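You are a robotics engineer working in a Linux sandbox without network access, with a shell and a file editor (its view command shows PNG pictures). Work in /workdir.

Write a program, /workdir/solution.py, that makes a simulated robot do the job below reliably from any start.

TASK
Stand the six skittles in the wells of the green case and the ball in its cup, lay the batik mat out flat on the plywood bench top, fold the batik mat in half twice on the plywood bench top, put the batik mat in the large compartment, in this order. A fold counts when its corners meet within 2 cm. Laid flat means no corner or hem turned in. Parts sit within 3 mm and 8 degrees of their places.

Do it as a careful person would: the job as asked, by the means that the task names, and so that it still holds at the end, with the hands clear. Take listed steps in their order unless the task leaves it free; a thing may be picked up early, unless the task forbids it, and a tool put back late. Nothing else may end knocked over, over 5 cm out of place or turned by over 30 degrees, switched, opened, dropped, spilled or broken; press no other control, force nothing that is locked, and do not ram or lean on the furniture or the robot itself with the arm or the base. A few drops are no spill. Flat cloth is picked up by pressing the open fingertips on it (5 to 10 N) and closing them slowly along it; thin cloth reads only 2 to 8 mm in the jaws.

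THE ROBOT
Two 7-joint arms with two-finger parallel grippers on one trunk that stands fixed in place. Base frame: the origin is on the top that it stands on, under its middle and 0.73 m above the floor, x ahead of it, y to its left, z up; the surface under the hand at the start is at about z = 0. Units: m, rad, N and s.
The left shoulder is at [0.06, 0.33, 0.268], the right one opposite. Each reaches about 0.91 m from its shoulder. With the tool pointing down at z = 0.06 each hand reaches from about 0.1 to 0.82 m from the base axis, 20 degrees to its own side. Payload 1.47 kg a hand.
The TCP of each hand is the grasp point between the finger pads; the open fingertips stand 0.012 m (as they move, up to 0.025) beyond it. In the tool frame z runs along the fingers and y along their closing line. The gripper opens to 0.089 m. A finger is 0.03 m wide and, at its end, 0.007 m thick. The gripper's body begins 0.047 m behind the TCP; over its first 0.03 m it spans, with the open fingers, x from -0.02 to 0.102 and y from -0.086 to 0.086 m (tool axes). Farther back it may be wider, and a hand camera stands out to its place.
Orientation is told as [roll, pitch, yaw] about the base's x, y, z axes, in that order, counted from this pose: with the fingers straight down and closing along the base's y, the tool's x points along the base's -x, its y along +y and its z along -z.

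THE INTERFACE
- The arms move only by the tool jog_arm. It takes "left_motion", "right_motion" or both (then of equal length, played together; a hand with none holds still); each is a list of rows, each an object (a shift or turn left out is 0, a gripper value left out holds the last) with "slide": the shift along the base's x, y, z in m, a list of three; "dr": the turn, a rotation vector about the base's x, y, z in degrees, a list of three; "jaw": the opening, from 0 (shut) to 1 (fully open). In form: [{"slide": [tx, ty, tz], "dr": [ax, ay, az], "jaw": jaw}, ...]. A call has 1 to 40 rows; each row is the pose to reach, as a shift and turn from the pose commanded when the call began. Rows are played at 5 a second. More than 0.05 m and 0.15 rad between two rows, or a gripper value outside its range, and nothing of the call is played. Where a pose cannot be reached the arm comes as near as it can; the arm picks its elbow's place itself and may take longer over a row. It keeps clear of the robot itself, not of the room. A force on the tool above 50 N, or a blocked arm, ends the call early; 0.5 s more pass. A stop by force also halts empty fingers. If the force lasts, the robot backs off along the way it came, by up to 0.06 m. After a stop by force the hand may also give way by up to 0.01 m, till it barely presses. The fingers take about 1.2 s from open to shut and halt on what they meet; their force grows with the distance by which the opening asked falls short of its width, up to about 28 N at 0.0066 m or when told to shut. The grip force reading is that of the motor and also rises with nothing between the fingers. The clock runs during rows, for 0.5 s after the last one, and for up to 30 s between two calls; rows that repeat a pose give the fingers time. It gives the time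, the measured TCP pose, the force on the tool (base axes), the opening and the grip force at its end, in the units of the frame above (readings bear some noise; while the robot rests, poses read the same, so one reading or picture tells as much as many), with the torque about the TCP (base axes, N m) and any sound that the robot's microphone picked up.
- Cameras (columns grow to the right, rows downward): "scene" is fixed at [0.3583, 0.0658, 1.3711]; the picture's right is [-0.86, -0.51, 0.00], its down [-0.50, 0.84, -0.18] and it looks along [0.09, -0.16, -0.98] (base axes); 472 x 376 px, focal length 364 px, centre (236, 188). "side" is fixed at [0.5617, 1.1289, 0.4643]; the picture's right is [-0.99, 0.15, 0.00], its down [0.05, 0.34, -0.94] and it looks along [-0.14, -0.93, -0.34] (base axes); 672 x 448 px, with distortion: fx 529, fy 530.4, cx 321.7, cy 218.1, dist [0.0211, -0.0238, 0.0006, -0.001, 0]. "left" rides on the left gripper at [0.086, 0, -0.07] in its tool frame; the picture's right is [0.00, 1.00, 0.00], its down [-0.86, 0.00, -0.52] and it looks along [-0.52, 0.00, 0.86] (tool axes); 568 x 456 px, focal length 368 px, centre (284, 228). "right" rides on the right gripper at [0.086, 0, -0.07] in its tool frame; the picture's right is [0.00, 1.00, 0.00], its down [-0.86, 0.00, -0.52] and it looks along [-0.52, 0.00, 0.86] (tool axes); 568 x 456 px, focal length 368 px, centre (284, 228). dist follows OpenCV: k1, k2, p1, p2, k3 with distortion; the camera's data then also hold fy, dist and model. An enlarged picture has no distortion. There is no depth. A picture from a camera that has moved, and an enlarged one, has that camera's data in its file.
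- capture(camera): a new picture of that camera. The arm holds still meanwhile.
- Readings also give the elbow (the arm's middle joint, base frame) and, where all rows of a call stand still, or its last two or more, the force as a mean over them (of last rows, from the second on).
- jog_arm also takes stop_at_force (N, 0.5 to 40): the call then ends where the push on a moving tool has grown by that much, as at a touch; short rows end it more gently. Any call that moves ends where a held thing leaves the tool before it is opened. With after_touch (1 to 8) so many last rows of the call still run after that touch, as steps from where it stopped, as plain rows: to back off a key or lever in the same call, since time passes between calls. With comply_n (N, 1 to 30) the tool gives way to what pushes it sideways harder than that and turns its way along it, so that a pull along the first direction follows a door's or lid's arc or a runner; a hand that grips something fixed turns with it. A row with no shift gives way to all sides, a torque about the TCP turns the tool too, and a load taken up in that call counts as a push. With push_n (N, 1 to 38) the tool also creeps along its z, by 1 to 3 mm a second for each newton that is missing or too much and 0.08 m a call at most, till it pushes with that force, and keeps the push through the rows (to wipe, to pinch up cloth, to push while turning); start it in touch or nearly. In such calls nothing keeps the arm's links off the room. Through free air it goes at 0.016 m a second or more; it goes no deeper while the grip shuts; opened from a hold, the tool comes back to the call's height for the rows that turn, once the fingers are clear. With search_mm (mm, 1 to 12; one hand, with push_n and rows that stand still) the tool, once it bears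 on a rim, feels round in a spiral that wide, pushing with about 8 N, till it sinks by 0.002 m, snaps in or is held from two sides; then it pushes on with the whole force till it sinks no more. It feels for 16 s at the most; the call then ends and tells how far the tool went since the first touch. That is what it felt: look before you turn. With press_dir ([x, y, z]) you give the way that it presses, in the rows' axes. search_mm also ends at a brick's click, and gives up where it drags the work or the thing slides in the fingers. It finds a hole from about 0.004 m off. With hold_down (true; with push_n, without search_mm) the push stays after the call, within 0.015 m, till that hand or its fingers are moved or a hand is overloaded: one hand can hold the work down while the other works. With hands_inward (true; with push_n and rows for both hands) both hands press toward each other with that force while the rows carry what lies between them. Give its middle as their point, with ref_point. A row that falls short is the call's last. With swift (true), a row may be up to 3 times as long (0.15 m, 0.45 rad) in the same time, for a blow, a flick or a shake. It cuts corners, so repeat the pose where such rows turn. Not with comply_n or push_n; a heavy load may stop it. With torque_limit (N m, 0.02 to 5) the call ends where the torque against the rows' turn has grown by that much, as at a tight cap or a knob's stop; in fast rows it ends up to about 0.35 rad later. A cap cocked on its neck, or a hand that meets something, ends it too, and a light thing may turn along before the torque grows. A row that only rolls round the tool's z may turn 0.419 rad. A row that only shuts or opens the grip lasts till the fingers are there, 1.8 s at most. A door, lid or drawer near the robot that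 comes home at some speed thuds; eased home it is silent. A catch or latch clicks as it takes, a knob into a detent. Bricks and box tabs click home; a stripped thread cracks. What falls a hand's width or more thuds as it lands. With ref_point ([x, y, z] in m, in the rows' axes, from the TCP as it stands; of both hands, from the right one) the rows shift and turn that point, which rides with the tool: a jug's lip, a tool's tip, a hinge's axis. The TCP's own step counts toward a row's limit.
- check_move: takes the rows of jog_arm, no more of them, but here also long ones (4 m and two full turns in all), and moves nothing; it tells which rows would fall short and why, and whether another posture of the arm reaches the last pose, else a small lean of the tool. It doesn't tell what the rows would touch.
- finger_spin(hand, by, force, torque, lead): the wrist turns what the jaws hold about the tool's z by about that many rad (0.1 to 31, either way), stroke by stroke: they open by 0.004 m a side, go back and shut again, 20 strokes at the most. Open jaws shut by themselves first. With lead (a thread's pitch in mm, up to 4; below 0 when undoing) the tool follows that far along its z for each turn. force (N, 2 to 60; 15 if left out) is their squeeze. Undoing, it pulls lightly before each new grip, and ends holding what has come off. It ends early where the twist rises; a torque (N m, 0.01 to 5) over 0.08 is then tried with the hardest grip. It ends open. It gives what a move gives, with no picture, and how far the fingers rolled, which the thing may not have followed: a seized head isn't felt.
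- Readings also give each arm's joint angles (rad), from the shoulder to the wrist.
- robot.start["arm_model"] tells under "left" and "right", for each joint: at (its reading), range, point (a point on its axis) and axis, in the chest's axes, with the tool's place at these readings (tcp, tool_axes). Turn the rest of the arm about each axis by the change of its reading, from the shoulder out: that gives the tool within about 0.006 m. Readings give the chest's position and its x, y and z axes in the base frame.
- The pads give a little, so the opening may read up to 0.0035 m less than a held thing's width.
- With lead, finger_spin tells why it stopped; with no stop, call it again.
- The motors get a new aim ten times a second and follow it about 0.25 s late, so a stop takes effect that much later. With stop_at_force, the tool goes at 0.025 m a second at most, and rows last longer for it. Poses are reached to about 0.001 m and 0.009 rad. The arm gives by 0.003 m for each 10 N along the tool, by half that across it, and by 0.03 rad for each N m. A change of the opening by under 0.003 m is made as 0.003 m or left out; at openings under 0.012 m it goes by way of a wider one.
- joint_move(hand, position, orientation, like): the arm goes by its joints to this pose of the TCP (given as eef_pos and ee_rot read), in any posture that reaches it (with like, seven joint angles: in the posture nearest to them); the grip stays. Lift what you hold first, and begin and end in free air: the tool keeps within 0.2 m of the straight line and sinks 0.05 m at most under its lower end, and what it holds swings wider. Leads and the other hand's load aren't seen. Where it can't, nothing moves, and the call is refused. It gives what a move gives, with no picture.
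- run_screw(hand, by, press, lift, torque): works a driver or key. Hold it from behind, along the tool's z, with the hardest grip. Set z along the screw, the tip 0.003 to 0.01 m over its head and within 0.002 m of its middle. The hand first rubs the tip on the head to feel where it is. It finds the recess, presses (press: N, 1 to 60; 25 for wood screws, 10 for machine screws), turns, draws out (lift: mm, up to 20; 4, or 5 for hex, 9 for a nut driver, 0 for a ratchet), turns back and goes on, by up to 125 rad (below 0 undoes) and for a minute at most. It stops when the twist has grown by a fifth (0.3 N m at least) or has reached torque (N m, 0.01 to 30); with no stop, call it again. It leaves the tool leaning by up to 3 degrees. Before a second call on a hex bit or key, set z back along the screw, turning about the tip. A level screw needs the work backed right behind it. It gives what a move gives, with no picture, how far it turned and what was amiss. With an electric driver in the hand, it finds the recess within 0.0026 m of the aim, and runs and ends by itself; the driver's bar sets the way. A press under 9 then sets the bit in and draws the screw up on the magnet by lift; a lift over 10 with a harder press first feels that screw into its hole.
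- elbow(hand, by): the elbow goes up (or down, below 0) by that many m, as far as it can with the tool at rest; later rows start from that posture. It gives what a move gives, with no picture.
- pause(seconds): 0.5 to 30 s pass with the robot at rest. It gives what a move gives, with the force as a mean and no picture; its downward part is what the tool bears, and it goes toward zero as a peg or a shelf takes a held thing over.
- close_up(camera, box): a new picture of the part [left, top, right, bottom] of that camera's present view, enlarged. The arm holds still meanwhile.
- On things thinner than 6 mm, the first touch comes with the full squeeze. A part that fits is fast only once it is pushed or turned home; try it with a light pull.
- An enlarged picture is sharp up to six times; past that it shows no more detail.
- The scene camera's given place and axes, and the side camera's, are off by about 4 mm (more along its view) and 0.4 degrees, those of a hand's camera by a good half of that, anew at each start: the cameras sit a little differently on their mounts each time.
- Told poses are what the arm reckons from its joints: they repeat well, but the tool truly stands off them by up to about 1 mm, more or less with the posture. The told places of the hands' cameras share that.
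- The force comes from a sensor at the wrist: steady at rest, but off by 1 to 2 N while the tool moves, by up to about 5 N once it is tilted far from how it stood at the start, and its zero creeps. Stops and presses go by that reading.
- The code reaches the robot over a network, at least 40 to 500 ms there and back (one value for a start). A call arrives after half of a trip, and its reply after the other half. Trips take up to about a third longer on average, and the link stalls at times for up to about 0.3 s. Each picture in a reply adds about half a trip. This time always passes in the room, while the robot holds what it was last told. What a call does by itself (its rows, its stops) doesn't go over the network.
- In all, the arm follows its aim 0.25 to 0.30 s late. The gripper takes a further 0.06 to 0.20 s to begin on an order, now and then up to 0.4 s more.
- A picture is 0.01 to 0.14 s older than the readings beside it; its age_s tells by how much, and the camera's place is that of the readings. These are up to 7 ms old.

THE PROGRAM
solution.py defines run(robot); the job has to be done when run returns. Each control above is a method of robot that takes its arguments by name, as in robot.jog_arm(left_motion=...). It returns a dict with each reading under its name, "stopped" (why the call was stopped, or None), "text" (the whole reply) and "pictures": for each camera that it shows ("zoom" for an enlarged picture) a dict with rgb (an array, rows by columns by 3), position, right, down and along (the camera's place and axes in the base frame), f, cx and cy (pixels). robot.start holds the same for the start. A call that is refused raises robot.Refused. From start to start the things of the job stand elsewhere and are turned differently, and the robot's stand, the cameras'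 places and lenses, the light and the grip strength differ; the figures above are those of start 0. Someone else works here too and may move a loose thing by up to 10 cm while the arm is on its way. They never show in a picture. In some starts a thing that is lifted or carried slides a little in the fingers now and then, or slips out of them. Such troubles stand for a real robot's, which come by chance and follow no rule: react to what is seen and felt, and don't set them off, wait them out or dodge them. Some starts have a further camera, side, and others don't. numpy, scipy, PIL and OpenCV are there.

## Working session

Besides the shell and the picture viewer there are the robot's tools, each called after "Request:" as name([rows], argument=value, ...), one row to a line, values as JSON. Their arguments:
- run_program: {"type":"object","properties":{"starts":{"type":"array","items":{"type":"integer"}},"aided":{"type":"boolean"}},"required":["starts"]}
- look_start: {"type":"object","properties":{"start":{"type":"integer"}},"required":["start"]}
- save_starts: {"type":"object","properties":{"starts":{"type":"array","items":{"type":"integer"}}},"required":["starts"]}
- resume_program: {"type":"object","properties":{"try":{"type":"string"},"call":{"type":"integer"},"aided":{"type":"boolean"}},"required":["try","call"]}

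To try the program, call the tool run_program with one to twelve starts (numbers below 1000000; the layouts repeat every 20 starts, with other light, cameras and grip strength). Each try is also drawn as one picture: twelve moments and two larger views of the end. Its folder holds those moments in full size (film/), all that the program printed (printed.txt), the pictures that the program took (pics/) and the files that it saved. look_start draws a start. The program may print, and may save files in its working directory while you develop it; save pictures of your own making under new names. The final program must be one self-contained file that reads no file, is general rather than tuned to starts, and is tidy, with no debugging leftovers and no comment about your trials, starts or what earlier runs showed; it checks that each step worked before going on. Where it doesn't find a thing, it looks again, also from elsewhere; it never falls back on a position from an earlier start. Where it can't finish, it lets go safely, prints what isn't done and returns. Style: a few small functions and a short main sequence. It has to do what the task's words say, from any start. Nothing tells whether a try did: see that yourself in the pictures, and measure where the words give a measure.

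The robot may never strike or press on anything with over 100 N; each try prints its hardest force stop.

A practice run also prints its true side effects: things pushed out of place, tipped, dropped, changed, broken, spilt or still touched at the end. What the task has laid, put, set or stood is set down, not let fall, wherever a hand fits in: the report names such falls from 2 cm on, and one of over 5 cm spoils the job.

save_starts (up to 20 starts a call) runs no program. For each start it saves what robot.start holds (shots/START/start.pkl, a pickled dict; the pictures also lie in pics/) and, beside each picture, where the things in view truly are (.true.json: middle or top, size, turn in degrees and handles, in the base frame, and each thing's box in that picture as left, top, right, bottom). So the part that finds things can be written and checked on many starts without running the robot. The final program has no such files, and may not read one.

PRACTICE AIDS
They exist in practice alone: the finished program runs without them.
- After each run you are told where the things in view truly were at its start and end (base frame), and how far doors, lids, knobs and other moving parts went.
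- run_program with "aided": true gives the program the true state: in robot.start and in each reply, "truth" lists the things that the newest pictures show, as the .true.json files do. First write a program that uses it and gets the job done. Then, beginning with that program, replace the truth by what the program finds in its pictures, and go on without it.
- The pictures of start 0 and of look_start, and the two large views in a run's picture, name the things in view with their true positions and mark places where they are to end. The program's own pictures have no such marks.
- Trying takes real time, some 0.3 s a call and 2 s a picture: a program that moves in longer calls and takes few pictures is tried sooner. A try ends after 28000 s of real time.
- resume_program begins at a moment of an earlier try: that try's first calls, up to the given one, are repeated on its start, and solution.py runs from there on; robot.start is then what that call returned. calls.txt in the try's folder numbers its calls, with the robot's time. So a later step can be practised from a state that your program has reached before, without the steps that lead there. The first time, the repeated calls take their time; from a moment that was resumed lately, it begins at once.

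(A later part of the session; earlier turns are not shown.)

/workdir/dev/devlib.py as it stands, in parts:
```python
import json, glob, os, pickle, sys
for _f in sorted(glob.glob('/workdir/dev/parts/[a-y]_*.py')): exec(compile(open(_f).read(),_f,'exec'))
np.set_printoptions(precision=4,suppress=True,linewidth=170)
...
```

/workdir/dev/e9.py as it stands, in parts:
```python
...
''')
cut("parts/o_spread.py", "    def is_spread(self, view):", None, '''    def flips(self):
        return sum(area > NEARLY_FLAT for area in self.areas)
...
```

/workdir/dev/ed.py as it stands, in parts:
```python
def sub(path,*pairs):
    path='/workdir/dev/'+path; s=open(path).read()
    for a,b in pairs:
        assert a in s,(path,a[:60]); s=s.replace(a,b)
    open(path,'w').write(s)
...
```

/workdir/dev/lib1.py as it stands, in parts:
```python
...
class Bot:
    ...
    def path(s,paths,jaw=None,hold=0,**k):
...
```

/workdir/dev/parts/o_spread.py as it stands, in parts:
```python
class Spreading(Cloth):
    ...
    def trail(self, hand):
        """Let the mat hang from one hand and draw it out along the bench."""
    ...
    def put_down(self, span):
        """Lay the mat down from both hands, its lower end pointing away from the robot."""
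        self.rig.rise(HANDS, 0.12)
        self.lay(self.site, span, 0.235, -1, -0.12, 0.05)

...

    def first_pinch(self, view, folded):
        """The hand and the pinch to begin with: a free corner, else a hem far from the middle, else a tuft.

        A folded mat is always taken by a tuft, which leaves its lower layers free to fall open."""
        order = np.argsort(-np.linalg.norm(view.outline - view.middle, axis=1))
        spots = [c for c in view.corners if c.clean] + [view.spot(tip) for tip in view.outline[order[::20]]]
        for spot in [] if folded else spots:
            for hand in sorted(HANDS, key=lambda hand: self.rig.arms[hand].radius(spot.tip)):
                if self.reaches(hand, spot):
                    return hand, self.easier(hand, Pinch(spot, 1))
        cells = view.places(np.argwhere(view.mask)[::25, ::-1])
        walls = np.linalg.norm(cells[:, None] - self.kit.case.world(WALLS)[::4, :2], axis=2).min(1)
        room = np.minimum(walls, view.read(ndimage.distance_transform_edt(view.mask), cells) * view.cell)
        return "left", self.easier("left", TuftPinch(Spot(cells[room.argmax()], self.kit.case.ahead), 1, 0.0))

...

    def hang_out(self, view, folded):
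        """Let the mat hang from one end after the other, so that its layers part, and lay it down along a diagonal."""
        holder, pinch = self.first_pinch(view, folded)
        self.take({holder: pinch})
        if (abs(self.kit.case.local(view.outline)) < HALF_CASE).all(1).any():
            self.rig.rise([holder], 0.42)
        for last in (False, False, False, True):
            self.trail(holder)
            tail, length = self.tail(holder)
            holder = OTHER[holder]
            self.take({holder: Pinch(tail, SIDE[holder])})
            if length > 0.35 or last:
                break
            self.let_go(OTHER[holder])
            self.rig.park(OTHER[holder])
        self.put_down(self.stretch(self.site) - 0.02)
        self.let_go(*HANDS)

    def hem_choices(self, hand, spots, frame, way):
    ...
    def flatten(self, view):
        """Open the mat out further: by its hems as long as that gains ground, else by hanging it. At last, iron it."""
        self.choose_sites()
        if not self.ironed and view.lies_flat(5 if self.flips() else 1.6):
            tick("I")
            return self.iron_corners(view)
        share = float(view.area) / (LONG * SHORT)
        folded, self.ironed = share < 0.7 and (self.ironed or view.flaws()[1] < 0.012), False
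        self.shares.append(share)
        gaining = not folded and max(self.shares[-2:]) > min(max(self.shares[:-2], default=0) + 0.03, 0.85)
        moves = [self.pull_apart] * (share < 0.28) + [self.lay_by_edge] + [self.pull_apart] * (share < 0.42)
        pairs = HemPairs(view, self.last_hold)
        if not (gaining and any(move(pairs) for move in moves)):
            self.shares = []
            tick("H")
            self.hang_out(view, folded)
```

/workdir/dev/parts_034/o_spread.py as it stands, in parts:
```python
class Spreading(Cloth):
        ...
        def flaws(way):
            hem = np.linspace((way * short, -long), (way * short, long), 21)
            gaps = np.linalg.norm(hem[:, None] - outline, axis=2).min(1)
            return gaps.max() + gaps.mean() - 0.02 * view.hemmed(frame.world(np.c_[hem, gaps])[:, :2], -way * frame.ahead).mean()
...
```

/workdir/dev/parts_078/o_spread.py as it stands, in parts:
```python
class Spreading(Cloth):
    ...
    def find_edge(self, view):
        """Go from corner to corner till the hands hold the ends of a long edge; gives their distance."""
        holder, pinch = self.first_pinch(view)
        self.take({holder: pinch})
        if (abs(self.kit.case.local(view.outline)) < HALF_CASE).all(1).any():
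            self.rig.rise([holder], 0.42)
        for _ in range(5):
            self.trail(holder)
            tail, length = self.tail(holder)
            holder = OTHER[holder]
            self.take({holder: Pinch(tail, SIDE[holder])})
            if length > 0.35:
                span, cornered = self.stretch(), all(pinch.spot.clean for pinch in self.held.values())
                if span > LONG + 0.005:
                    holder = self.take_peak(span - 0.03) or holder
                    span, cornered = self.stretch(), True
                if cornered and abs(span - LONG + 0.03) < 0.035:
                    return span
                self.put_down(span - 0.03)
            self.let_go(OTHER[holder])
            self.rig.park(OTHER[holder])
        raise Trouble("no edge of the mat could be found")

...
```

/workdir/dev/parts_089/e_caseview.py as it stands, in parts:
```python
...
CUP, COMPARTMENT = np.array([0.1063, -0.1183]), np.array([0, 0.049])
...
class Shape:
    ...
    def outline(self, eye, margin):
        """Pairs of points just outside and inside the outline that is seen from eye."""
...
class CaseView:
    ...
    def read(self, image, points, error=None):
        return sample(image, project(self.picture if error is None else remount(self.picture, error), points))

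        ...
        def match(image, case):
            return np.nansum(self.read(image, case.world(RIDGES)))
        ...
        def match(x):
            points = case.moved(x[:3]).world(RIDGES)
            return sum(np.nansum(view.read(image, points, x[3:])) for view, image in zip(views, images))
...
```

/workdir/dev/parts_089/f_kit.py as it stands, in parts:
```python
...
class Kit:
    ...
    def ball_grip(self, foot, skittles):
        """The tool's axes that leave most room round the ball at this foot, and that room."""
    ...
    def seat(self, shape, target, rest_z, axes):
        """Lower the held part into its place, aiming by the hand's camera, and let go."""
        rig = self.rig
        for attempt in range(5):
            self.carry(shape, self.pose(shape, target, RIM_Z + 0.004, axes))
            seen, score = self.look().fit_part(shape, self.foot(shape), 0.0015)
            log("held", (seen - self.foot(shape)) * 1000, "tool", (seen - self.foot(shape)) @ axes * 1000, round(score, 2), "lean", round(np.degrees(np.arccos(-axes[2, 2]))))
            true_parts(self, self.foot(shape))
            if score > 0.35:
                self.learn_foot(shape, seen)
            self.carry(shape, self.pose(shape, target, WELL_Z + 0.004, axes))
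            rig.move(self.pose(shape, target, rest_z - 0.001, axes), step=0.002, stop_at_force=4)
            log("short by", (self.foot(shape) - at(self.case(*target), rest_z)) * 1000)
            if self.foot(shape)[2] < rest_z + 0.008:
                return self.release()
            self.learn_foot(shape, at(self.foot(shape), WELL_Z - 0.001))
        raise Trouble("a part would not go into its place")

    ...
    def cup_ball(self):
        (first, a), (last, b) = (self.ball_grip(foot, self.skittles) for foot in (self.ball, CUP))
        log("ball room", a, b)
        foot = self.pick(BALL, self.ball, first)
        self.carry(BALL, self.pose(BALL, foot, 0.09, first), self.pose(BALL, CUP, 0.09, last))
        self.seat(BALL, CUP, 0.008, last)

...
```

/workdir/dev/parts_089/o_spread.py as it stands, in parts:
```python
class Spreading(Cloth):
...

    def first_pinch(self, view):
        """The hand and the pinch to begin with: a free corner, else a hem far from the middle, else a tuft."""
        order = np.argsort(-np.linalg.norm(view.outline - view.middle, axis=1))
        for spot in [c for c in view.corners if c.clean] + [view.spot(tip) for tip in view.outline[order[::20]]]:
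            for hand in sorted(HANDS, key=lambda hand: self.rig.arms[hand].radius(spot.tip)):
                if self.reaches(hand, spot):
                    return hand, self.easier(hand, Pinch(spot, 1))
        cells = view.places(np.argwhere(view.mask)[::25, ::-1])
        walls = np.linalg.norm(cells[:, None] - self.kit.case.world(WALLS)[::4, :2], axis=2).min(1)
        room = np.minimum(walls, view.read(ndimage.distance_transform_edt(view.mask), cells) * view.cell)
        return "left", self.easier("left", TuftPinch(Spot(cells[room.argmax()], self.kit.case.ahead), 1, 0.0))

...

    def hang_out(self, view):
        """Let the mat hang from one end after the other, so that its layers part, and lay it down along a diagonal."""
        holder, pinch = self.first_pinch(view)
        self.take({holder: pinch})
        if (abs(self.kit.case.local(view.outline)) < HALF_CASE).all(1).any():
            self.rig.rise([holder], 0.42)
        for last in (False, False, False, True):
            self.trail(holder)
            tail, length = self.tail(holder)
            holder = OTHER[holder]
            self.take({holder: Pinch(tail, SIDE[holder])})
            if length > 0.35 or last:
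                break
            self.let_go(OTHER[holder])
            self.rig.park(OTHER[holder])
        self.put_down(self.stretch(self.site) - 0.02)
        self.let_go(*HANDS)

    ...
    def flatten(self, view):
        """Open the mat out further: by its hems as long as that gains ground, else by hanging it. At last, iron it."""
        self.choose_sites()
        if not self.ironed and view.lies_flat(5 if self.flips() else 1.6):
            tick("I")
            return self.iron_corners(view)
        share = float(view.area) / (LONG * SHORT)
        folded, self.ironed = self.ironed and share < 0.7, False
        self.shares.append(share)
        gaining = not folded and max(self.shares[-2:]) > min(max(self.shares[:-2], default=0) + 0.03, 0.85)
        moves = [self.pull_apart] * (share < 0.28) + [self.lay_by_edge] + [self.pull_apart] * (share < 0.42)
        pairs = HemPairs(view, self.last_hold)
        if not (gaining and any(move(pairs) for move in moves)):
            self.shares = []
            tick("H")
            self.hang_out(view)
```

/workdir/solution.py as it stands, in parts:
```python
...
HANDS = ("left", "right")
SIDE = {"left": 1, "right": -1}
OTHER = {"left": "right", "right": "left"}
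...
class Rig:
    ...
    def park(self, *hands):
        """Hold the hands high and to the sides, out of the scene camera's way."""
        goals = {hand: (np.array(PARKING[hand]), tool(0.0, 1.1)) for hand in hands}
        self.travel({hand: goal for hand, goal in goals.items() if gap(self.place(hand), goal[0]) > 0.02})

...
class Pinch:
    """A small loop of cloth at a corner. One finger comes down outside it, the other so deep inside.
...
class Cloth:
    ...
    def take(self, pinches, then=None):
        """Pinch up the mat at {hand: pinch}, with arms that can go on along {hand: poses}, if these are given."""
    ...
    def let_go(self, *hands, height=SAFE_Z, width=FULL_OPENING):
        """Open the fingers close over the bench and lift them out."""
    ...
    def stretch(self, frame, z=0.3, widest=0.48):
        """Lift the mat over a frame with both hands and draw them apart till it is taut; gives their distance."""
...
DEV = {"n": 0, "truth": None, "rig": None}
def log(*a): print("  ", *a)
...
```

```bash
cd /workdir/dev; cat > /tmp/e3.py <<'E'
import sys; sys.path.insert(0,'.')
from ed import *
P='parts/'
sub(P+'o_spread.py',
('''    def first_pinch(self, view, folded):
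        """The hand and the pinch to begin with: a free corner, else a hem far from the middle, else a tuft.

        A folded mat is always taken by a tuft, which leaves its lower layers free to fall open."""
        order = np.argsort(-np.linalg.norm(view.outline - view.middle, axis=1))
        spots = [c for c in view.corners if c.clean] + [view.spot(tip) for tip in view.outline[order[::20]]]
        for spot in [] if folded else spots:
''','''    def first_pinch(self, view):
        """The hand and the pinch to begin with: a free corner, else a hem far from the middle, else a tuft."""
        order = np.argsort(-np.linalg.norm(view.outline - view.middle, axis=1))
        for spot in [c for c in view.corners if c.clean] + [view.spot(tip) for tip in view.outline[order[::20]]]:
'''),
('def hang_out(self, view, folded):','def hang_out(self, view):'),
('self.first_pinch(view, folded)','self.first_pinch(view)'),
('self.hang_out(view, folded)','self.hang_out(view)'),
('folded, self.ironed = share < 0.7 and (self.ironed or view.flaws()[1] < 0.012), False','folded, self.ironed = self.ironed and share < 0.7, False'),
('''        for last in (False, False, False, True):
            self.trail(holder)
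            tail, length = self.tail(holder)
            holder = OTHER[holder]
            self.take({holder: Pinch(tail, SIDE[holder])})
            if length > 0.35 or last:
                break
            self.let_go(OTHER[holder])
            self.rig.park(OTHER[holder])
        self.put_down(self.stretch(self.site) - 0.02)
        self.let_go(*HANDS)
''','''        for _ in range(5):
            self.trail(holder)
            tail, length = self.tail(holder)
            if length < 0.35:
                self.let_go(holder)
                self.rig.park(holder)
            holder = OTHER[holder]
            self.take({holder: Pinch(tail, SIDE[holder])})
            if len(self.held) == 2:
                self.put_down(self.stretch(self.site) - 0.02)
                break
        self.let_go(*self.held)
'''))
sub(P+'f_kit.py',('for attempt in range(5):','for _ in range(5):'),
('''        (first, a), (last, b) = (self.ball_grip(foot, self.skittles) for foot in (self.ball, CUP))
        log("ball room", a, b)
''','''        first, last = (self.ball_grip(foot, self.skittles)[0] for foot in (self.ball, CUP))
'''))
E
python3 /tmp/e3.py; cat > final.py <<'E'
import glob,re,ast
head='''"""Stand the skittles and the ball in the green case, then spread the batik mat, fold it twice and put it in too.

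Every step begins with a fresh look and is checked in a new picture; one that went wrong is done again."""

'''
src=head+''.join(open(f).read() for f in sorted(glob.glob('/workdir/dev/parts/[a-y]_*.py')))
src=''.join(l for l in src.splitlines(True) if not re.match(r'\s*(log|show|true_mat|true_parts|zoom|shape|note|mark|tick)\(',l))
src=re.sub(r'\n{2,}(?=# -{20})','\n\n\n',src); src=re.sub(r'\n{4,}','\n\n\n',src)
tree=ast.parse(src); open('/workdir/solution.py','w').write(src)
names=[n.id for n in ast.walk(tree) if isinstance(n,ast.Name)]+[n.attr for n in ast.walk(tree) if isinstance(n,ast.Attribute)]
defs=[n.name for n in ast.walk(tree) if isinstance(n,(ast.FunctionDef,ast.ClassDef))]
print('unused defs',[d for d in defs if d not in names and not d.startswith('__')])
print('once',sorted({n for n in names if names.count(n)==1 and n not in defs and any(isinstance(x,(ast.Name,ast.Attribute)) and isinstance(x.ctx,ast.Store) and getattr(x,'id',getattr(x,'attr',0))==n for x in ast.walk(tree))}))
for fn in [n for n in ast.walk(tree) if isinstance(n,ast.FunctionDef)]:
    st={x.id for x in ast.walk(fn) if isinstance(x,ast.Name) and isinstance(x.ctx,ast.Store)}|{a.arg for a in fn.args.args}; ld={x.id for x in ast.walk(fn) if isinstance(x,ast.Name) and isinstance(x.ctx,ast.Load)}
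    if st-ld-{'_','self'}: print('unused local',fn.name,st-ld-{'_','self'})
import builtins
allst={x.id for x in ast.walk(tree) if isinstance(x,ast.Name) and isinstance(x.ctx,ast.Store)}|set(defs)|{x.arg for x in ast.walk(tree) if isinstance(x,ast.arg)}|{x.name for x in ast.walk(tree) if isinstance(x,ast.ExceptHandler)}
print('undefined',{x.id for x in ast.walk(tree) if isinstance(x,ast.Name)}-allst-set(dir(builtins)))
print(len(src.splitlines()),'lines; longest',max(map(len,src.splitlines())), re.findall(r'.*(?:DEV|truth|open\().*',src))
E
python3 final.py; cat parts/e_caseview.py
```

```text
unused defs ['run']
once []
unused local __init__ {'light'}
unused local closing {'width'}
undefined {'Rotation', 'contextlib', 'np', 'optimize', 'cv2', 'ndimage', 'itertools'}
1866 lines; longest 137 []


# ---------------------------------------------------------------- seeing the case

FLOOR_Z, WELL_Z, CUP_Z, RIM_Z = 0.004, 0.018, 0.0133, 0.023
WELLS = np.array([(-0.105, -0.1224), (-0.07, -0.0804), (-0.035, -0.1224), (0, -0.0804), (0.035, -0.1224), (0.07, -0.0804)])
CUP, COMPARTMENT = np.array([0.1063, -0.1183]), np.array([0, 0.049])
HALF_CASE, HALF_COMPARTMENT, DIVIDER = np.array([0.1335, 0.1485]), np.array([0.13, 0.097]), -0.0517
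BALL_RADIUS = 0.016
CIRCLE = heading(np.linspace(0, 2 * np.pi, 48, endpoint=False)).T


def rail(a, b):
    return np.linspace(at(a, RIM_Z), at(b, RIM_Z), 60)


def hoop(middle, radius, z):
    return np.c_[middle + radius * CIRCLE, np.full(len(CIRCLE), z)]


CORNERS = HALF_CASE * [(1, 1), (-1, 1), (-1, -1), (1, -1)]
WALLS = np.vstack([*map(rail, CORNERS, np.roll(CORNERS, 1, 0)), rail((-HALF_CASE[0], DIVIDER), (HALF_CASE[0], DIVIDER))])
RIDGES = np.vstack([WALLS, hoop(CUP, 0.0123, CUP_Z), *(hoop(well, 0.0143, WELL_Z) for well in WELLS)])


class Shape:
    """A turned part: its radius at each height over its foot, and where the fingers take it."""

    def __init__(self, heights, radii, grip, depth):
        self.heights = np.arange(0, heights[-1], 0.002)
        self.radii, self.grip = np.interp(self.heights, heights, radii), grip
        self.in_hand = np.array([0, 0, FINGERTIP - depth])

    def skin(self, extra=0.0):
        return np.vstack([hoop(0, radius + extra, z) for z, radius in zip(self.heights, self.radii)])

    def outline(self, eye, margin):
        """Pairs of points just outside and inside the outline that is seen from eye."""
        outer, inner = self.skin(margin), self.skin(-margin)
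        shares = (self.heights - eye[2]) / (outer[:, 2:] - eye[2])
        rays = eye[:2] + shares[..., None] * (outer[:, None, :2] - eye[:2])
        clear = (np.linalg.norm(rays, axis=2) - self.radii).min(1) > 0.8 * margin
        return outer[clear], inner[clear]


SKITTLE = Shape((0, 0.002, 0.032, 0.039, 0.046, 0.052, 0.056, 0.065, 0.071, 0.074),
                (0.0115, 0.012, 0.012, 0.011, 0.0087, 0.0067, 0.006, 0.0083, 0.0075, 0.002), 0.065, 0.011)
BALL = Shape(BALL_RADIUS * (1 - np.cos(np.linspace(0, np.pi, 30))), BALL_RADIUS * np.sin(np.linspace(0, np.pi, 30)), BALL_RADIUS, 0.006)


class CaseView:
    """The case and its parts in one picture."""

    def __init__(self, picture):
        self.picture = picture
        self.scale = picture["f"] / picture["position"][2]
        u, v, light = tints(picture)
        self.green = np.clip((u - v - 0.22) / 0.24, 0, 1) * (v < 0.2)
        self.red = np.clip((v - u - 0.1) / 0.6, 0, 1) * (u < 0)
        self.warm = np.clip((0.33 - u) / 0.24, 0, 1)
        self.glow = np.maximum(picture["rgb"][..., 0] - 1.05 * picture["rgb"][..., 2], 0)
        shade = np.log(cv2.GaussianBlur(picture["rgb"][..., 1].astype(np.float32), (0, 0), 0.7) + 8)
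        shade *= cv2.medianBlur(self.green.astype(np.float32), 3) > 0.4
        self.ridges = np.clip(cv2.morphologyEx(shade, cv2.MORPH_TOPHAT, disc(0.003 * self.scale + 0.5)) / 0.2, 0, 1)

    def soft(self, image, blur):
        return cv2.GaussianBlur(image.astype(np.float32), (0, 0), blur * self.scale)

    def read(self, image, points, error=None):
        return sample(image, project(self.picture if error is None else remount(self.picture, error), points))

    def blobs(self, mask, z):
        """The places and areas of the patches of a mask, the largest first."""
        _, _, stats, middles = cv2.connectedComponentsWithStats(mask.astype(np.uint8))
        order = 1 + np.argsort(-stats[1:, 4])
        return [(on_level(self.picture, middles[i], z), stats[i, 4] / self.scale ** 2) for i in order]

    def rough_case(self):
        """The case's outline as a frame, still turned by any number of right angles; or None."""
        mask = cv2.morphologyEx((self.green > 0.6).astype(np.uint8), cv2.MORPH_OPEN, disc(1))
        outlines = cv2.findContours(mask, cv2.RETR_EXTERNAL, cv2.CHAIN_APPROX_SIMPLE)[0]
        outline = max(outlines, key=cv2.contourArea, default=None)
        if outline is None or cv2.contourArea(cv2.convexHull(outline)) < 0.04 * self.scale ** 2:
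            return None
        middle, _, angle = cv2.minAreaRect(np.float32(on_level(self.picture, outline[:, 0], RIM_Z) * 1000))
        return Frame(np.array(middle) / 1000, heading(np.radians(angle)))

    def fit_case(self, guesses, steps=4):
        """The case's frame within so many steps of the best of the guesses, or None if its ridges aren't there."""
        def match(image, case):
            return np.nansum(self.read(image, case.world(RIDGES)))
        image = self.soft(self.ridges, 0.0025)
        shifts = 0.004 * np.arange(-steps, steps + 1)
        case = max((guess.moved((x, y, 0)) for guess in guesses for x in shifts for y in shifts), key=lambda c: match(image, c))
        for blur in (0.0025, 0.0008):
            image = self.soft(self.ridges, blur)
            case = case.moved(climb(lambda x: match(image, case.moved(x)), np.zeros(3), blur * np.array([1, 1, 8])))
        ridges, green = (self.read(image, case.world(RIDGES)) for image in (self.ridges, self.green))
        self.quality = np.nansum(ridges) / max(np.nansum(green), 80)
        return case if self.quality > 0.6 else None

    def fit_part(self, shape, foot, blur=0.003):
        """Where an upright part has its foot, near the given place and at its height; and how well it shows."""
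        def contrast(image, place):
            shift = at(place, foot[2])
            return np.nansum(np.maximum(self.read(image, inner + shift) - self.read(image, outer + shift), 0)) / len(inner)
        colour = self.red if shape is BALL else self.warm
        for image, margin in ((self.soft(colour, blur), blur), (self.soft(self.glow, 0.0005), 0.0007)):
            outer, inner = shape.outline(self.picture["position"] - foot, margin)
            foot = at(climb(lambda place: contrast(image, place), foot[:2], margin), foot[2])
        outer, inner = shape.outline(self.picture["position"] - foot, 0.0025)
        return foot, contrast(colour, foot[:2])

    def find_ball(self):
        """Where the ball lies, or None."""
        for place, area in self.blobs(self.red > 0.6, 0.022)[:1]:
            foot, score = self.fit_part(BALL, at(place, FLOOR_Z + 0.002))
            if area > 3e-4 and score > 0.5:
                return foot[:2]

    def find_skittles(self, case):
        """The feet of the skittles that stand in the case."""
        rim = project(self.picture, case.world(WALLS)).astype(np.int32)
        inside = cv2.fillConvexPoly(np.zeros(self.warm.shape, np.uint8), cv2.convexHull(rim), 1)
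        wooden = cv2.morphologyEx((self.red > 0.6).astype(np.uint8), cv2.MORPH_OPEN, disc(0.006 * self.scale)) == 0
        depth = self.soft(ndimage.distance_transform_edt(inside * wooden * (self.warm > 0.5)) / self.scale, 0.002)
        feet = []
        for place, _ in self.blobs((depth > 0.006) & (depth == ndimage.maximum_filter(depth, int(0.03 * self.scale))), 0.03):
            foot, score = self.fit_part(SKITTLE, at(place, FLOOR_Z))
            log("skittle", case.local(foot[:2]), round(score, 2))
            if score > 0.62 and all(gap(foot[:2], other) > 0.02 for other in feet):
                feet.append(foot[:2])
        return feet


def calibrate(views, case):
    """The case's frame and the error in a hand camera's mounting that fit pictures from several sides."""
    x = np.zeros(6)
    for blur in (0.003, 0.0015, 0.0008):
        images = [view.soft(view.ridges, blur) for view in views]
        def match(x):
            points = case.moved(x[:3]).world(RIDGES)
            return sum(np.nansum(view.read(image, points, x[3:])) for view, image in zip(views, images))
        x = climb(match, x, blur * np.array([1, 1, 5, 1, 1, 1]))
    return case.moved(x[:3]), x[3:]
```

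```bash
cd /workdir; sed -i 's/u, v, light = tints(picture)/u, v, _ = tints(picture)/' dev/parts/e_caseview.py; python3 dev/final.py; cp -r dev/parts dev/parts_093; cp solution.py dev/solution_093.py
```

```text
unused defs ['run']
once []
unused local closing {'width'}
undefined {'itertools', 'np', 'contextlib', 'ndimage', 'optimize', 'cv2', 'Rotation'}
1866 lines; longest 137 []
```

Request:
run_program(starts=[200,201,202,203,204,205,206,207,208,209,210,211])

```text
start 200: the program ran to its end; ended at 659 s after 358 calls; force stops 0; side effects: none; picture: runs/093_start200/film.png
truly, at the start (base frame, m): green game case middle [0.752, 0.179, 0.012], turned 23.0 degrees; red ball middle [0.829, 0.265, 0.02], turned 23.0 degrees; wooden skittle middle [0.667, 0.149, 0.041], turned 23.0 degrees; wooden skittle middle [0.727, 0.179, 0.041], turned 23.0 degrees; wooden skittle middle [0.792, 0.201, 0.041], turned 23.0 degrees; wooden skittle middle [0.637, 0.233, 0.041], turned 23.0 degrees; wooden skittle middle [0.701, 0.255, 0.041], turned 23.0 degrees; wooden skittle middle [0.762, 0.286, 0.041], turned 23.0 degrees; batik mat middle [0.32, 0.182, 0.023], its own corners [[0.356, 0.086, 0.001], [0.202, 0.17, 0.005], [0.238, 0.152, 0.013], [0.426, 0.184, 0.001]], 24% lying open; plywood bench top top [0.546, -0.058, 0.0], turned -180.0 degrees; large compartment top [0.733, 0.223, 0.004], turned 23.0 degrees
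truly, at the end (base frame, m): green game case middle [0.752, 0.179, 0.012], turned 23.0 degrees; red ball middle [0.896, 0.111, 0.024], turned 14.0 degrees; wooden skittle middle [0.701, 0.026, 0.041], turned 23.0 degrees; wooden skittle middle [0.718, 0.077, 0.041], turned 22.0 degrees; wooden skittle middle [0.782, 0.104, 0.041], turned 23.0 degrees; wooden skittle middle [0.847, 0.133, 0.041], turned 23.0 degrees; wooden skittle middle [0.831, 0.08, 0.041], turned 23.0 degrees; wooden skittle middle [0.766, 0.053, 0.041], turned 22.0 degrees; batik mat middle [0.732, 0.214, 0.008], its own corners [[0.663, 0.11, 0.008], [0.669, 0.111, 0.007], [0.668, 0.114, 0.005], [0.672, 0.112, 0.014]], 26% lying open; plywood bench top top [0.546, -0.058, 0.0], turned -180.0 degrees; large compartment top [0.733, 0.223, 0.004], turned 23.0 degrees
Done: the skittles, the ball and the folded mat are in the case.

start 201: the program ran to its end; ended at 798 s after 436 calls; force stops 0; side effects: none; picture: runs/093_start201/film.png
truly, at the start (base frame, m): green game case middle [0.67, 0.118, 0.012], turned -121.0 degrees; red ball middle [0.659, 0.002, 0.02], turned -121.0 degrees; wooden skittle middle [0.721, 0.193, 0.041], turned -121.0 degrees; wooden skittle middle [0.69, 0.132, 0.041], turned -121.0 degrees; wooden skittle middle [0.651, 0.076, 0.041], turned -121.0 degrees; wooden skittle middle [0.795, 0.142, 0.041], turned -121.0 degrees; wooden skittle middle [0.756, 0.086, 0.041], turned -121.0 degrees; wooden skittle middle [0.725, 0.025, 0.041], turned -121.0 degrees; batik mat middle [0.402, 0.193, 0.02], its own corners [[0.424, 0.097, 0.001], [0.299, 0.166, 0.007], [0.273, 0.288, 0.001], [0.489, 0.212, 0.003]], 28% lying open; plywood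 bench top top [0.546, -0.058, 0.0], turned -180.0 degrees; large compartment top [0.712, 0.093, 0.004], turned -121.0 degrees
truly, at the end (base frame, m): green game case middle [0.67, 0.118, 0.012], turned -121.0 degrees; red ball middle [0.514, 0.087, 0.024], turned 72.0 degrees; wooden skittle middle [0.618, 0.27, 0.041], turned -121.0 degrees; wooden skittle middle [0.636, 0.218, 0.041], turned -121.0 degrees; wooden skittle middle [0.601, 0.159, 0.041], turned -121.0 degrees; wooden skittle middle [0.566, 0.099, 0.041], turned -121.0 degrees; wooden skittle middle [0.547, 0.149, 0.041], turned -122.0 degrees; wooden skittle middle [0.583, 0.21, 0.041], turned -122.0 degrees; batik mat middle [0.706, 0.091, 0.008], its own corners [[0.593, 0.052, 0.018], [0.597, 0.046, 0.005], [0.595, 0.049, 0.006], [0.588, 0.042, 0.008]], 26% lying open; plywood bench top top [0.546, -0.058, 0.0], turned -180.0 degrees; large compartment top [0.712, 0.093, 0.004], turned -121.0 degrees
Done: the skittles, the ball and the folded mat are in the case.

start 202: the program ran to its end; ended at 772 s after 453 calls; force stops 0; side effects: none; picture: runs/093_start202/film.png
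truly, at the start (base frame, m): green game case middle [0.739, 0.164, 0.012], turned 15.0 degrees; red ball middle [0.828, 0.239, 0.02], turned 15.0 degrees; wooden skittle middle [0.651, 0.146, 0.041], turned 15.0 degrees; wooden skittle middle [0.715, 0.168, 0.041], turned 15.0 degrees; wooden skittle middle [0.782, 0.18, 0.041], turned 15.0 degrees; wooden skittle middle [0.633, 0.235, 0.041], turned 15.0 degrees; wooden skittle middle [0.7, 0.247, 0.041], turned 15.0 degrees; wooden skittle middle [0.764, 0.269, 0.041], turned 15.0 degrees; batik mat middle [0.324, 0.147, 0.021], its own corners [[0.401, 0.094, 0.001], [0.233, 0.108, 0.004], [0.307, 0.097, 0.045], [0.437, 0.228, 0.001]], 24% lying open; plywood bench top top [0.546, -0.058, 0.0], turned -180.0 degrees; large compartment top [0.727, 0.211, 0.004], turned 15.0 degrees
truly, at the end (base frame, m): green game case middle [0.739, 0.164, 0.012], turned 15.0 degrees; red ball middle [0.872, 0.077, 0.024], turned 29.0 degrees; wooden skittle middle [0.669, 0.021, 0.041], turned 15.0 degrees; wooden skittle middle [0.692, 0.07, 0.041], turned 14.0 degrees; wooden skittle middle [0.759, 0.086, 0.041], turned 15.0 degrees; wooden skittle middle [0.827, 0.103, 0.041], turned 15.0 degrees; wooden skittle middle [0.803, 0.055, 0.041], turned 15.0 degrees; wooden skittle middle [0.736, 0.038, 0.041], turned 16.0 degrees; batik mat middle [0.73, 0.206, 0.008], its own corners [[0.653, 0.112, 0.016], [0.648, 0.118, 0.005], [0.649, 0.115, 0.006], [0.651, 0.113, 0.006]], 26% lying open; plywood bench top top [0.546, -0.058, 0.0], turned -180.0 degrees; large compartment top [0.727, 0.211, 0.004], turned 15.0 degrees
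Done: the skittles, the ball and the folded mat are in the case.

start 203: the program ran to its end; ended at 1151 s after 624 calls; force stops 0; side effects: none; picture: runs/093_start203/film.png
truly, at the start (base frame, m): green game case middle [0.736, 0.163, 0.012], turned 98.0 degrees; red ball middle [0.673, 0.261, 0.02], turned 98.0 degrees; wooden skittle middle [0.743, 0.073, 0.041], turned 98.0 degrees; wooden skittle middle [0.729, 0.14, 0.041], turned 98.0 degrees; wooden skittle middle [0.725, 0.208, 0.041], turned 98.0 degrees; wooden skittle middle [0.653, 0.067, 0.041], turned 98.0 degrees; wooden skittle middle [0.649, 0.135, 0.041], turned 98.0 degrees; wooden skittle middle [0.635, 0.201, 0.041], turned 98.0 degrees; batik mat middle [0.325, 0.119, 0.024], its own corners [[0.391, 0.056, 0.001], [0.235, 0.086, 0.001], [0.296, 0.063, 0.032], [0.433, 0.178, 0.001]], 22% lying open; plywood bench top top [0.546, -0.058, 0.0], turned -180.0 degrees; large compartment top [0.688, 0.157, 0.004], turned 98.0 degrees
truly, at the end (base frame, m): green game case middle [0.736, 0.163, 0.012], turned 98.0 degrees; red ball middle [0.839, 0.285, 0.024], turned 81.0 degrees; wooden skittle middle [0.87, 0.076, 0.041], turned 97.0 degrees; wooden skittle middle [0.824, 0.105, 0.041], turned 98.0 degrees; wooden skittle middle [0.815, 0.174, 0.041], turned 97.0 degrees; wooden skittle middle [0.806, 0.244, 0.041], turned 98.0 degrees; wooden skittle middle [0.853, 0.214, 0.041], turned 97.0 degrees; wooden skittle middle [0.861, 0.145, 0.041], turned 96.0 degrees; batik mat middle [0.687, 0.149, 0.008], its own corners [[0.631, 0.048, 0.022], [0.641, 0.037, 0.005], [0.638, 0.036, 0.007], [0.636, 0.039, 0.018]], 26% lying open; plywood bench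 top top [0.546, -0.058, 0.0], turned -180.0 degrees; large compartment top [0.688, 0.157, 0.004], turned 98.0 degrees
Done: the skittles, the ball and the folded mat are in the case.

start 204: the program ran to its end; ended at 1021 s after 517 calls; force stops 0; side effects: none; picture: runs/093_start204/film.png
truly, at the start (base frame, m): green game case middle [0.697, 0.163, 0.012], turned 106.0 degrees; red ball middle [0.619, 0.25, 0.02], turned 106.0 degrees; wooden skittle middle [0.717, 0.075, 0.041], turned 106.0 degrees; wooden skittle middle [0.694, 0.139, 0.041], turned 106.0 degrees; wooden skittle middle [0.679, 0.206, 0.041], turned 106.0 degrees; wooden skittle middle [0.63, 0.055, 0.041], turned 106.0 degrees; wooden skittle middle [0.615, 0.122, 0.041], turned 106.0 degrees; wooden skittle middle [0.591, 0.186, 0.041], turned 106.0 degrees; batik mat middle [0.346, 0.2, 0.026], its own corners [[0.374, 0.107, 0.001], [0.243, 0.173, 0.016], [0.29, 0.169, 0.051], [0.44, 0.221, 0.001]], 21% lying open; plywood bench top top [0.546, -0.058, 0.0], turned -180.0 degrees; large compartment top [0.65, 0.15, 0.004], turned 106.0 degrees
truly, at the end (base frame, m): green game case middle [0.697, 0.163, 0.012], turned 106.0 degrees; red ball middle [0.78, 0.299, 0.024], turned 93.0 degrees; wooden skittle middle [0.843, 0.096, 0.041], turned 106.0 degrees; wooden skittle middle [0.793, 0.119, 0.041], turned 106.0 degrees; wooden skittle middle [0.775, 0.186, 0.041], turned 106.0 degrees; wooden skittle middle [0.754, 0.253, 0.041], turned 106.0 degrees; wooden skittle middle [0.804, 0.231, 0.041], turned 106.0 degrees; wooden skittle middle [0.824, 0.165, 0.041], turned 99.0 degrees; batik mat middle [0.643, 0.158, 0.008], its own corners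 [[0.55, 0.235, 0.016], [0.552, 0.236, 0.005], [0.551, 0.237, 0.007], [0.548, 0.242, 0.009]], 26% lying open; plywood bench top top [0.546, -0.058, 0.0], turned -180.0 degrees; large compartment top [0.65, 0.15, 0.004], turned 106.0 degrees
Looking again, since the mat is no longer where it was.
Done: the skittles, the ball and the folded mat are in the case.

start 205: the program ran to its end; ended at 615 s after 378 calls; force stops 0; side effects: none; picture: runs/093_start205/film.png
truly, at the start (base frame, m): green game case middle [0.713, 0.185, 0.012], turned -62.0 degrees; red ball middle [0.806, 0.115, 0.02], turned -62.0 degrees; wooden skittle middle [0.675, 0.267, 0.041], turned -62.0 degrees; wooden skittle middle [0.712, 0.209, 0.041], turned -62.0 degrees; wooden skittle middle [0.739, 0.147, 0.041], turned -62.0 degrees; wooden skittle middle [0.757, 0.304, 0.041], turned -62.0 degrees; wooden skittle middle [0.785, 0.242, 0.041], turned -62.0 degrees; wooden skittle middle [0.821, 0.184, 0.041], turned -62.0 degrees; batik mat middle [0.378, 0.125, 0.019], its own corners [[0.401, 0.021, 0.001], [0.266, 0.122, 0.002], [0.347, 0.109, 0.033], [0.472, 0.089, 0.001]], 27% lying open; plywood bench top top [0.546, -0.058, 0.0], turned -180.0 degrees; large compartment top [0.756, 0.208, 0.004], turned -62.0 degrees
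truly, at the end (base frame, m): green game case middle [0.713, 0.185, 0.012], turned -62.0 degrees; red ball middle [0.659, 0.035, 0.024], turned -80.0 degrees; wooden skittle middle [0.556, 0.22, 0.041], turned -63.0 degrees; wooden skittle middle [0.609, 0.209, 0.041], turned -62.0 degrees; wooden skittle middle [0.642, 0.146, 0.041], turned -62.0 degrees; wooden skittle middle [0.675, 0.085, 0.041], turned -62.0 degrees; wooden skittle middle [0.621, 0.096, 0.041], turned -62.0 degrees; wooden skittle middle [0.588, 0.159, 0.041], turned -61.0 degrees; batik mat middle [0.753, 0.21, 0.009], its own corners [[0.854, 0.141, 0.011], [0.859, 0.149, 0.008], [0.857, 0.146, 0.007], [0.852, 0.148, 0.015]], 26% lying open; plywood bench top top [0.546, -0.058, 0.0], turned -180.0 degrees; large compartment top [0.756, 0.208, 0.004], turned -62.0 degrees
Done: the skittles, the ball and the folded mat are in the case.

start 206: the program ran to its end; ended at 665 s after 412 calls; force stops 0; side effects: none; picture: runs/093_start206/film.png
truly, at the start (base frame, m): green game case middle [0.662, 0.142, 0.012], turned 123.0 degrees; red ball middle [0.563, 0.203, 0.02], turned 123.0 degrees; wooden skittle middle [0.707, 0.064, 0.041], turned 123.0 degrees; wooden skittle middle [0.666, 0.118, 0.041], turned 123.0 degrees; wooden skittle middle [0.633, 0.178, 0.041], turned 123.0 degrees; wooden skittle middle [0.628, 0.019, 0.041], turned 123.0 degrees; wooden skittle middle [0.596, 0.079, 0.041], turned 123.0 degrees; wooden skittle middle [0.555, 0.134, 0.041], turned 123.0 degrees; batik mat middle [0.382, 0.223, 0.024], its own corners [[0.395, 0.164, 0.001], [0.288, 0.248, 0.009], [0.334, 0.202, 0.045], [0.497, 0.197, 0.003]], 24% lying open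; plywood bench top top [0.546, -0.058, 0.0], turned -180.0 degrees; large compartment top [0.621, 0.116, 0.004], turned 123.0 degrees
truly, at the end (base frame, m): green game case middle [0.662, 0.142, 0.012], turned 123.0 degrees; red ball middle [0.703, 0.296, 0.024], turned -64.0 degrees; wooden skittle middle [0.821, 0.12, 0.041], turned 122.0 degrees; wooden skittle middle [0.767, 0.127, 0.041], turned 123.0 degrees; wooden skittle middle [0.73, 0.185, 0.041], turned 122.0 degrees; wooden skittle middle [0.691, 0.244, 0.041], turned 123.0 degrees; wooden skittle middle [0.746, 0.238, 0.041], turned 123.0 degrees; wooden skittle middle [0.783, 0.179, 0.041], turned 123.0 degrees; batik mat middle [0.634, 0.107, 0.008], its own corners [[0.645, -0.014, 0.006], [0.646, -0.018, 0.007], [0.642, -0.013, 0.013], [0.65, -0.01, 0.005]], 26% lying open; plywood bench top top [0.546, -0.058, 0.0], turned -180.0 degrees; large compartment top [0.621, 0.116, 0.004], turned 123.0 degrees
Done: the skittles, the ball and the folded mat are in the case.

start 207: the program ran to its end; ended at 882 s after 459 calls; force stops 0; side effects: none; picture: runs/093_start207/film.png
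truly, at the start (base frame, m): green game case middle [0.729, 0.181, 0.012], turned 165.0 degrees; red ball middle [0.615, 0.159, 0.02], turned 165.0 degrees; wooden skittle middle [0.815, 0.154, 0.041], turned 165.0 degrees; wooden skittle middle [0.748, 0.166, 0.041], turned 165.0 degrees; wooden skittle middle [0.683, 0.188, 0.041], turned 165.0 degrees; wooden skittle middle [0.788, 0.068, 0.041], turned 165.0 degrees; wooden skittle middle [0.723, 0.09, 0.041], turned 165.0 degrees; wooden skittle middle [0.656, 0.102, 0.041], turned 165.0 degrees; batik mat middle [0.335, 0.125, 0.023], its own corners [[0.357, 0.07, 0.001], [0.234, 0.123, 0.002], [0.301, 0.097, 0.042], [0.459, 0.107, 0.003]], 22% lying open; plywood bench top top [0.546, -0.058, 0.0], turned -180.0 degrees; large compartment top [0.717, 0.134, 0.004], turned 165.0 degrees
truly, at the end (base frame, m): green game case middle [0.729, 0.181, 0.012], turned 165.0 degrees; red ball middle [0.655, 0.322, 0.024], turned 170.0 degrees; wooden skittle middle [0.862, 0.272, 0.041], turned 165.0 degrees; wooden skittle middle [0.816, 0.242, 0.041], turned 166.0 degrees; wooden skittle middle [0.75, 0.258, 0.041], turned 163.0 degrees; wooden skittle middle [0.682, 0.276, 0.041], turned 166.0 degrees; wooden skittle middle [0.726, 0.307, 0.041], turned 174.0 degrees; wooden skittle middle [0.794, 0.29, 0.041], turned 165.0 degrees; batik mat middle [0.723, 0.127, 0.008], its own corners [[0.614, 0.089, 0.006], [0.601, 0.087, 0.009], [0.611, 0.082, 0.017], [0.611, 0.091, 0.005]], 26% lying open; plywood bench top top [0.546, -0.058, 0.0], turned -180.0 degrees; large compartment top [0.717, 0.134, 0.004], turned 165.0 degrees
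Trying again, since the right hand can't reach [ 0.38 -0.09  0.3 ].
Done: the skittles, the ball and the folded mat are in the case.

start 208: the program ran to its end; ended at 524 s after 250 calls; force stops 0; side effects: none; picture: runs/093_start208/film.png
truly, at the start (base frame, m): green game case middle [0.733, 0.167, 0.012], turned 45.0 degrees; red ball middle [0.772, 0.276, 0.02], turned 45.0 degrees; wooden skittle middle [0.666, 0.107, 0.041], turned 45.0 degrees; wooden skittle middle [0.71, 0.159, 0.041], turned 45.0 degrees; wooden skittle middle [0.762, 0.203, 0.041], turned 45.0 degrees; wooden skittle middle [0.606, 0.175, 0.041], turned 45.0 degrees; wooden skittle middle [0.658, 0.219, 0.041], turned 45.0 degrees; wooden skittle middle [0.702, 0.27, 0.041], turned 45.0 degrees; batik mat middle [0.406, 0.116, 0.022], its own corners [[0.473, 0.056, 0.001], [0.313, 0.05, 0.022], [0.36, 0.042, 0.047], [0.457, 0.19, 0.001]], 21% lying open; plywood bench top top [0.546, -0.058, 0.0], turned -180.0 degrees; large compartment top [0.699, 0.201, 0.004], turned 45.0 degrees
truly, at the end (base frame, m): green game case middle [0.733, 0.167, 0.012], turned 45.0 degrees; red ball middle [0.892, 0.158, 0.024], turned 40.0 degrees; wooden skittle middle [0.744, 0.007, 0.041], turned 45.0 degrees; wooden skittle middle [0.74, 0.061, 0.041], turned 45.0 degrees; wooden skittle middle [0.789, 0.11, 0.041], turned 45.0 degrees; wooden skittle middle [0.839, 0.159, 0.041], turned 44.0 degrees; wooden skittle middle [0.844, 0.105, 0.041], turned 45.0 degrees; wooden skittle middle [0.794, 0.056, 0.041], turned 45.0 degrees; batik mat middle [0.348, -0.116, 0.008], its own corners [[0.359, -0.096, 0.003], [0.425, -0.339, 0.001], [0.528, -0.105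, 0.001], [0.176, 0.055, 0.011]], 52% lying open; plywood bench top top [0.546, -0.058, 0.0], turned -180.0 degrees; large compartment top [0.699, 0.201, 0.004], turned 45.0 degrees
Not done, since the mat is not to be seen: folding the mat and putting it away; the last check of the case.

start 209: the program ran to its end; ended at 803 s after 480 calls; force stops 0; side effects: none; picture: runs/093_start209/film.png
truly, at the start (base frame, m): green game case middle [0.706, 0.209, 0.012], turned -177.0 degrees; red ball middle [0.605, 0.153, 0.02], turned -177.0 degrees; wooden skittle middle [0.797, 0.209, 0.041], turned -177.0 degrees; wooden skittle middle [0.729, 0.2, 0.041], turned -177.0 degrees; wooden skittle middle [0.661, 0.201, 0.041], turned -177.0 degrees; wooden skittle middle [0.797, 0.119, 0.041], turned -177.0 degrees; wooden skittle middle [0.729, 0.12, 0.041], turned -177.0 degrees; wooden skittle middle [0.661, 0.111, 0.041], turned -177.0 degrees; batik mat middle [0.361, 0.127, 0.021], its own corners [[0.419, 0.076, 0.002], [0.281, 0.091, 0.003], [0.323, 0.128, 0.052], [0.474, 0.17, 0.001]], 22% lying open; plywood bench top top [0.546, -0.058, 0.0], turned -180.0 degrees; large compartment top [0.709, 0.161, 0.004], turned -177.0 degrees
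truly, at the end (base frame, m): green game case middle [0.706, 0.209, 0.012], turned -177.0 degrees; red ball middle [0.593, 0.321, 0.024], turned -166.0 degrees; wooden skittle middle [0.804, 0.337, 0.041], turned -176.0 degrees; wooden skittle middle [0.772, 0.293, 0.041], turned -176.0 degrees; wooden skittle middle [0.703, 0.289, 0.041], turned -176.0 degrees; wooden skittle middle [0.632, 0.285, 0.041], turned -177.0 degrees; wooden skittle middle [0.664, 0.329, 0.041], turned -177.0 degrees; wooden skittle middle [0.736, 0.333, 0.041], turned -176.0 degrees; batik mat middle [0.705, 0.158, 0.008], its own corners [[0.613, 0.081, 0.017], [0.607, 0.089, 0.006], [0.607, 0.086, 0.008], [0.603, 0.083, 0.009]], 26% lying open; plywood bench top top [0.546, -0.058, 0.0], turned -180.0 degrees; large compartment top [0.709, 0.161, 0.004], turned -177.0 degrees
Done: the skittles, the ball and the folded mat are in the case.

start 210: the program ran to its end; ended at 866 s after 494 calls; force stops 0; side effects: none; picture: runs/093_start210/film.png
truly, at the start (base frame, m): green game case middle [0.667, 0.127, 0.012], turned 172.0 degrees; red ball middle [0.556, 0.092, 0.02], turned 172.0 degrees; wooden skittle middle [0.755, 0.11, 0.041], turned 172.0 degrees; wooden skittle middle [0.687, 0.114, 0.041], turned 172.0 degrees; wooden skittle middle [0.621, 0.128, 0.041], turned 172.0 degrees; wooden skittle middle [0.738, 0.021, 0.041], turned 172.0 degrees; wooden skittle middle [0.672, 0.036, 0.041], turned 172.0 degrees; wooden skittle middle [0.604, 0.04, 0.041], turned 172.0 degrees; batik mat middle [0.438, 0.165, 0.021], its own corners [[0.494, 0.091, 0.001], [0.332, 0.145, 0.001], [0.384, 0.111, 0.019], [0.538, 0.197, 0.001]], 22%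 lying open; plywood bench top top [0.546, -0.058, 0.0], turned -180.0 degrees; large compartment top [0.66, 0.079, 0.004], turned 172.0 degrees
truly, at the end (base frame, m): green game case middle [0.667, 0.127, 0.012], turned 172.0 degrees; red ball middle [0.577, 0.258, 0.024], turned -178.0 degrees; wooden skittle middle [0.788, 0.233, 0.041], turned 172.0 degrees; wooden skittle middle [0.747, 0.197, 0.041], turned 173.0 degrees; wooden skittle middle [0.678, 0.207, 0.041], turned 172.0 degrees; wooden skittle middle [0.608, 0.214, 0.041], turned 171.0 degrees; wooden skittle middle [0.648, 0.252, 0.041], turned 172.0 degrees; wooden skittle middle [0.718, 0.243, 0.041], turned 173.0 degrees; batik mat middle [0.655, 0.076, 0.008], its own corners [[0.555, 0.149, 0.008], [0.555, 0.149, 0.01], [0.56, 0.151, 0.011], [0.561, 0.149, 0.005]], 26% lying open; plywood bench top top [0.546, -0.058, 0.0], turned -180.0 degrees; large compartment top [0.66, 0.079, 0.004], turned 172.0 degrees
Looking again, since joint_move was refused: it found no way there; nothing moved.
Looking again, since joint_move was refused: it found no way there; nothing moved.
Done: the skittles, the ball and the folded mat are in the case.

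start 211: the program ran to its end; ended at 886 s after 468 calls; force stops 0; side effects: none; picture: runs/093_start211/film.png
truly, at the start (base frame, m): green game case middle [0.716, 0.14, 0.012], turned 112.0 degrees; red ball middle [0.631, 0.219, 0.02], turned 112.0 degrees; wooden skittle middle [0.745, 0.055, 0.041], turned 112.0 degrees; wooden skittle middle [0.715, 0.116, 0.041], turned 112.0 degrees; wooden skittle middle [0.694, 0.181, 0.041], turned 112.0 degrees; wooden skittle middle [0.659, 0.026, 0.041], turned 112.0 degrees; wooden skittle middle [0.639, 0.091, 0.041], turned 112.0 degrees; wooden skittle middle [0.609, 0.152, 0.041], turned 112.0 degrees; batik mat middle [0.422, 0.143, 0.022], its own corners [[0.476, 0.079, 0.001], [0.336, 0.08, 0.002], [0.38, 0.086, 0.047], [0.533, 0.174, 0.022]], 20% lying open; plywood bench top top [0.546, -0.058, 0.0], turned -180.0 degrees; large compartment top [0.671, 0.122, 0.004], turned 112.0 degrees
truly, at the end (base frame, m): green game case middle [0.716, 0.14, 0.012], turned 112.0 degrees; red ball middle [0.786, 0.283, 0.024], turned 106.0 degrees; wooden skittle middle [0.868, 0.089, 0.041], turned 113.0 degrees; wooden skittle middle [0.816, 0.105, 0.041], turned 112.0 degrees; wooden skittle middle [0.791, 0.171, 0.041], turned 112.0 degrees; wooden skittle middle [0.765, 0.234, 0.041], turned 112.0 degrees; wooden skittle middle [0.816, 0.218, 0.041], turned 112.0 degrees; wooden skittle middle [0.842, 0.153, 0.041], turned 112.0 degrees; batik mat middle [0.668, 0.125, 0.008], its own corners [[0.649, 0.001, 0.011], [0.642, 0.013, 0.009], [0.647, 0.007, 0.013], [0.65, 0.0, 0.005]], 26% lying open; plywood bench top top [0.546, -0.058, 0.0], turned -180.0 degrees; large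 compartment top [0.671, 0.122, 0.004], turned 112.0 degrees
Done: the skittles, the ball and the folded mat are in the case.
```

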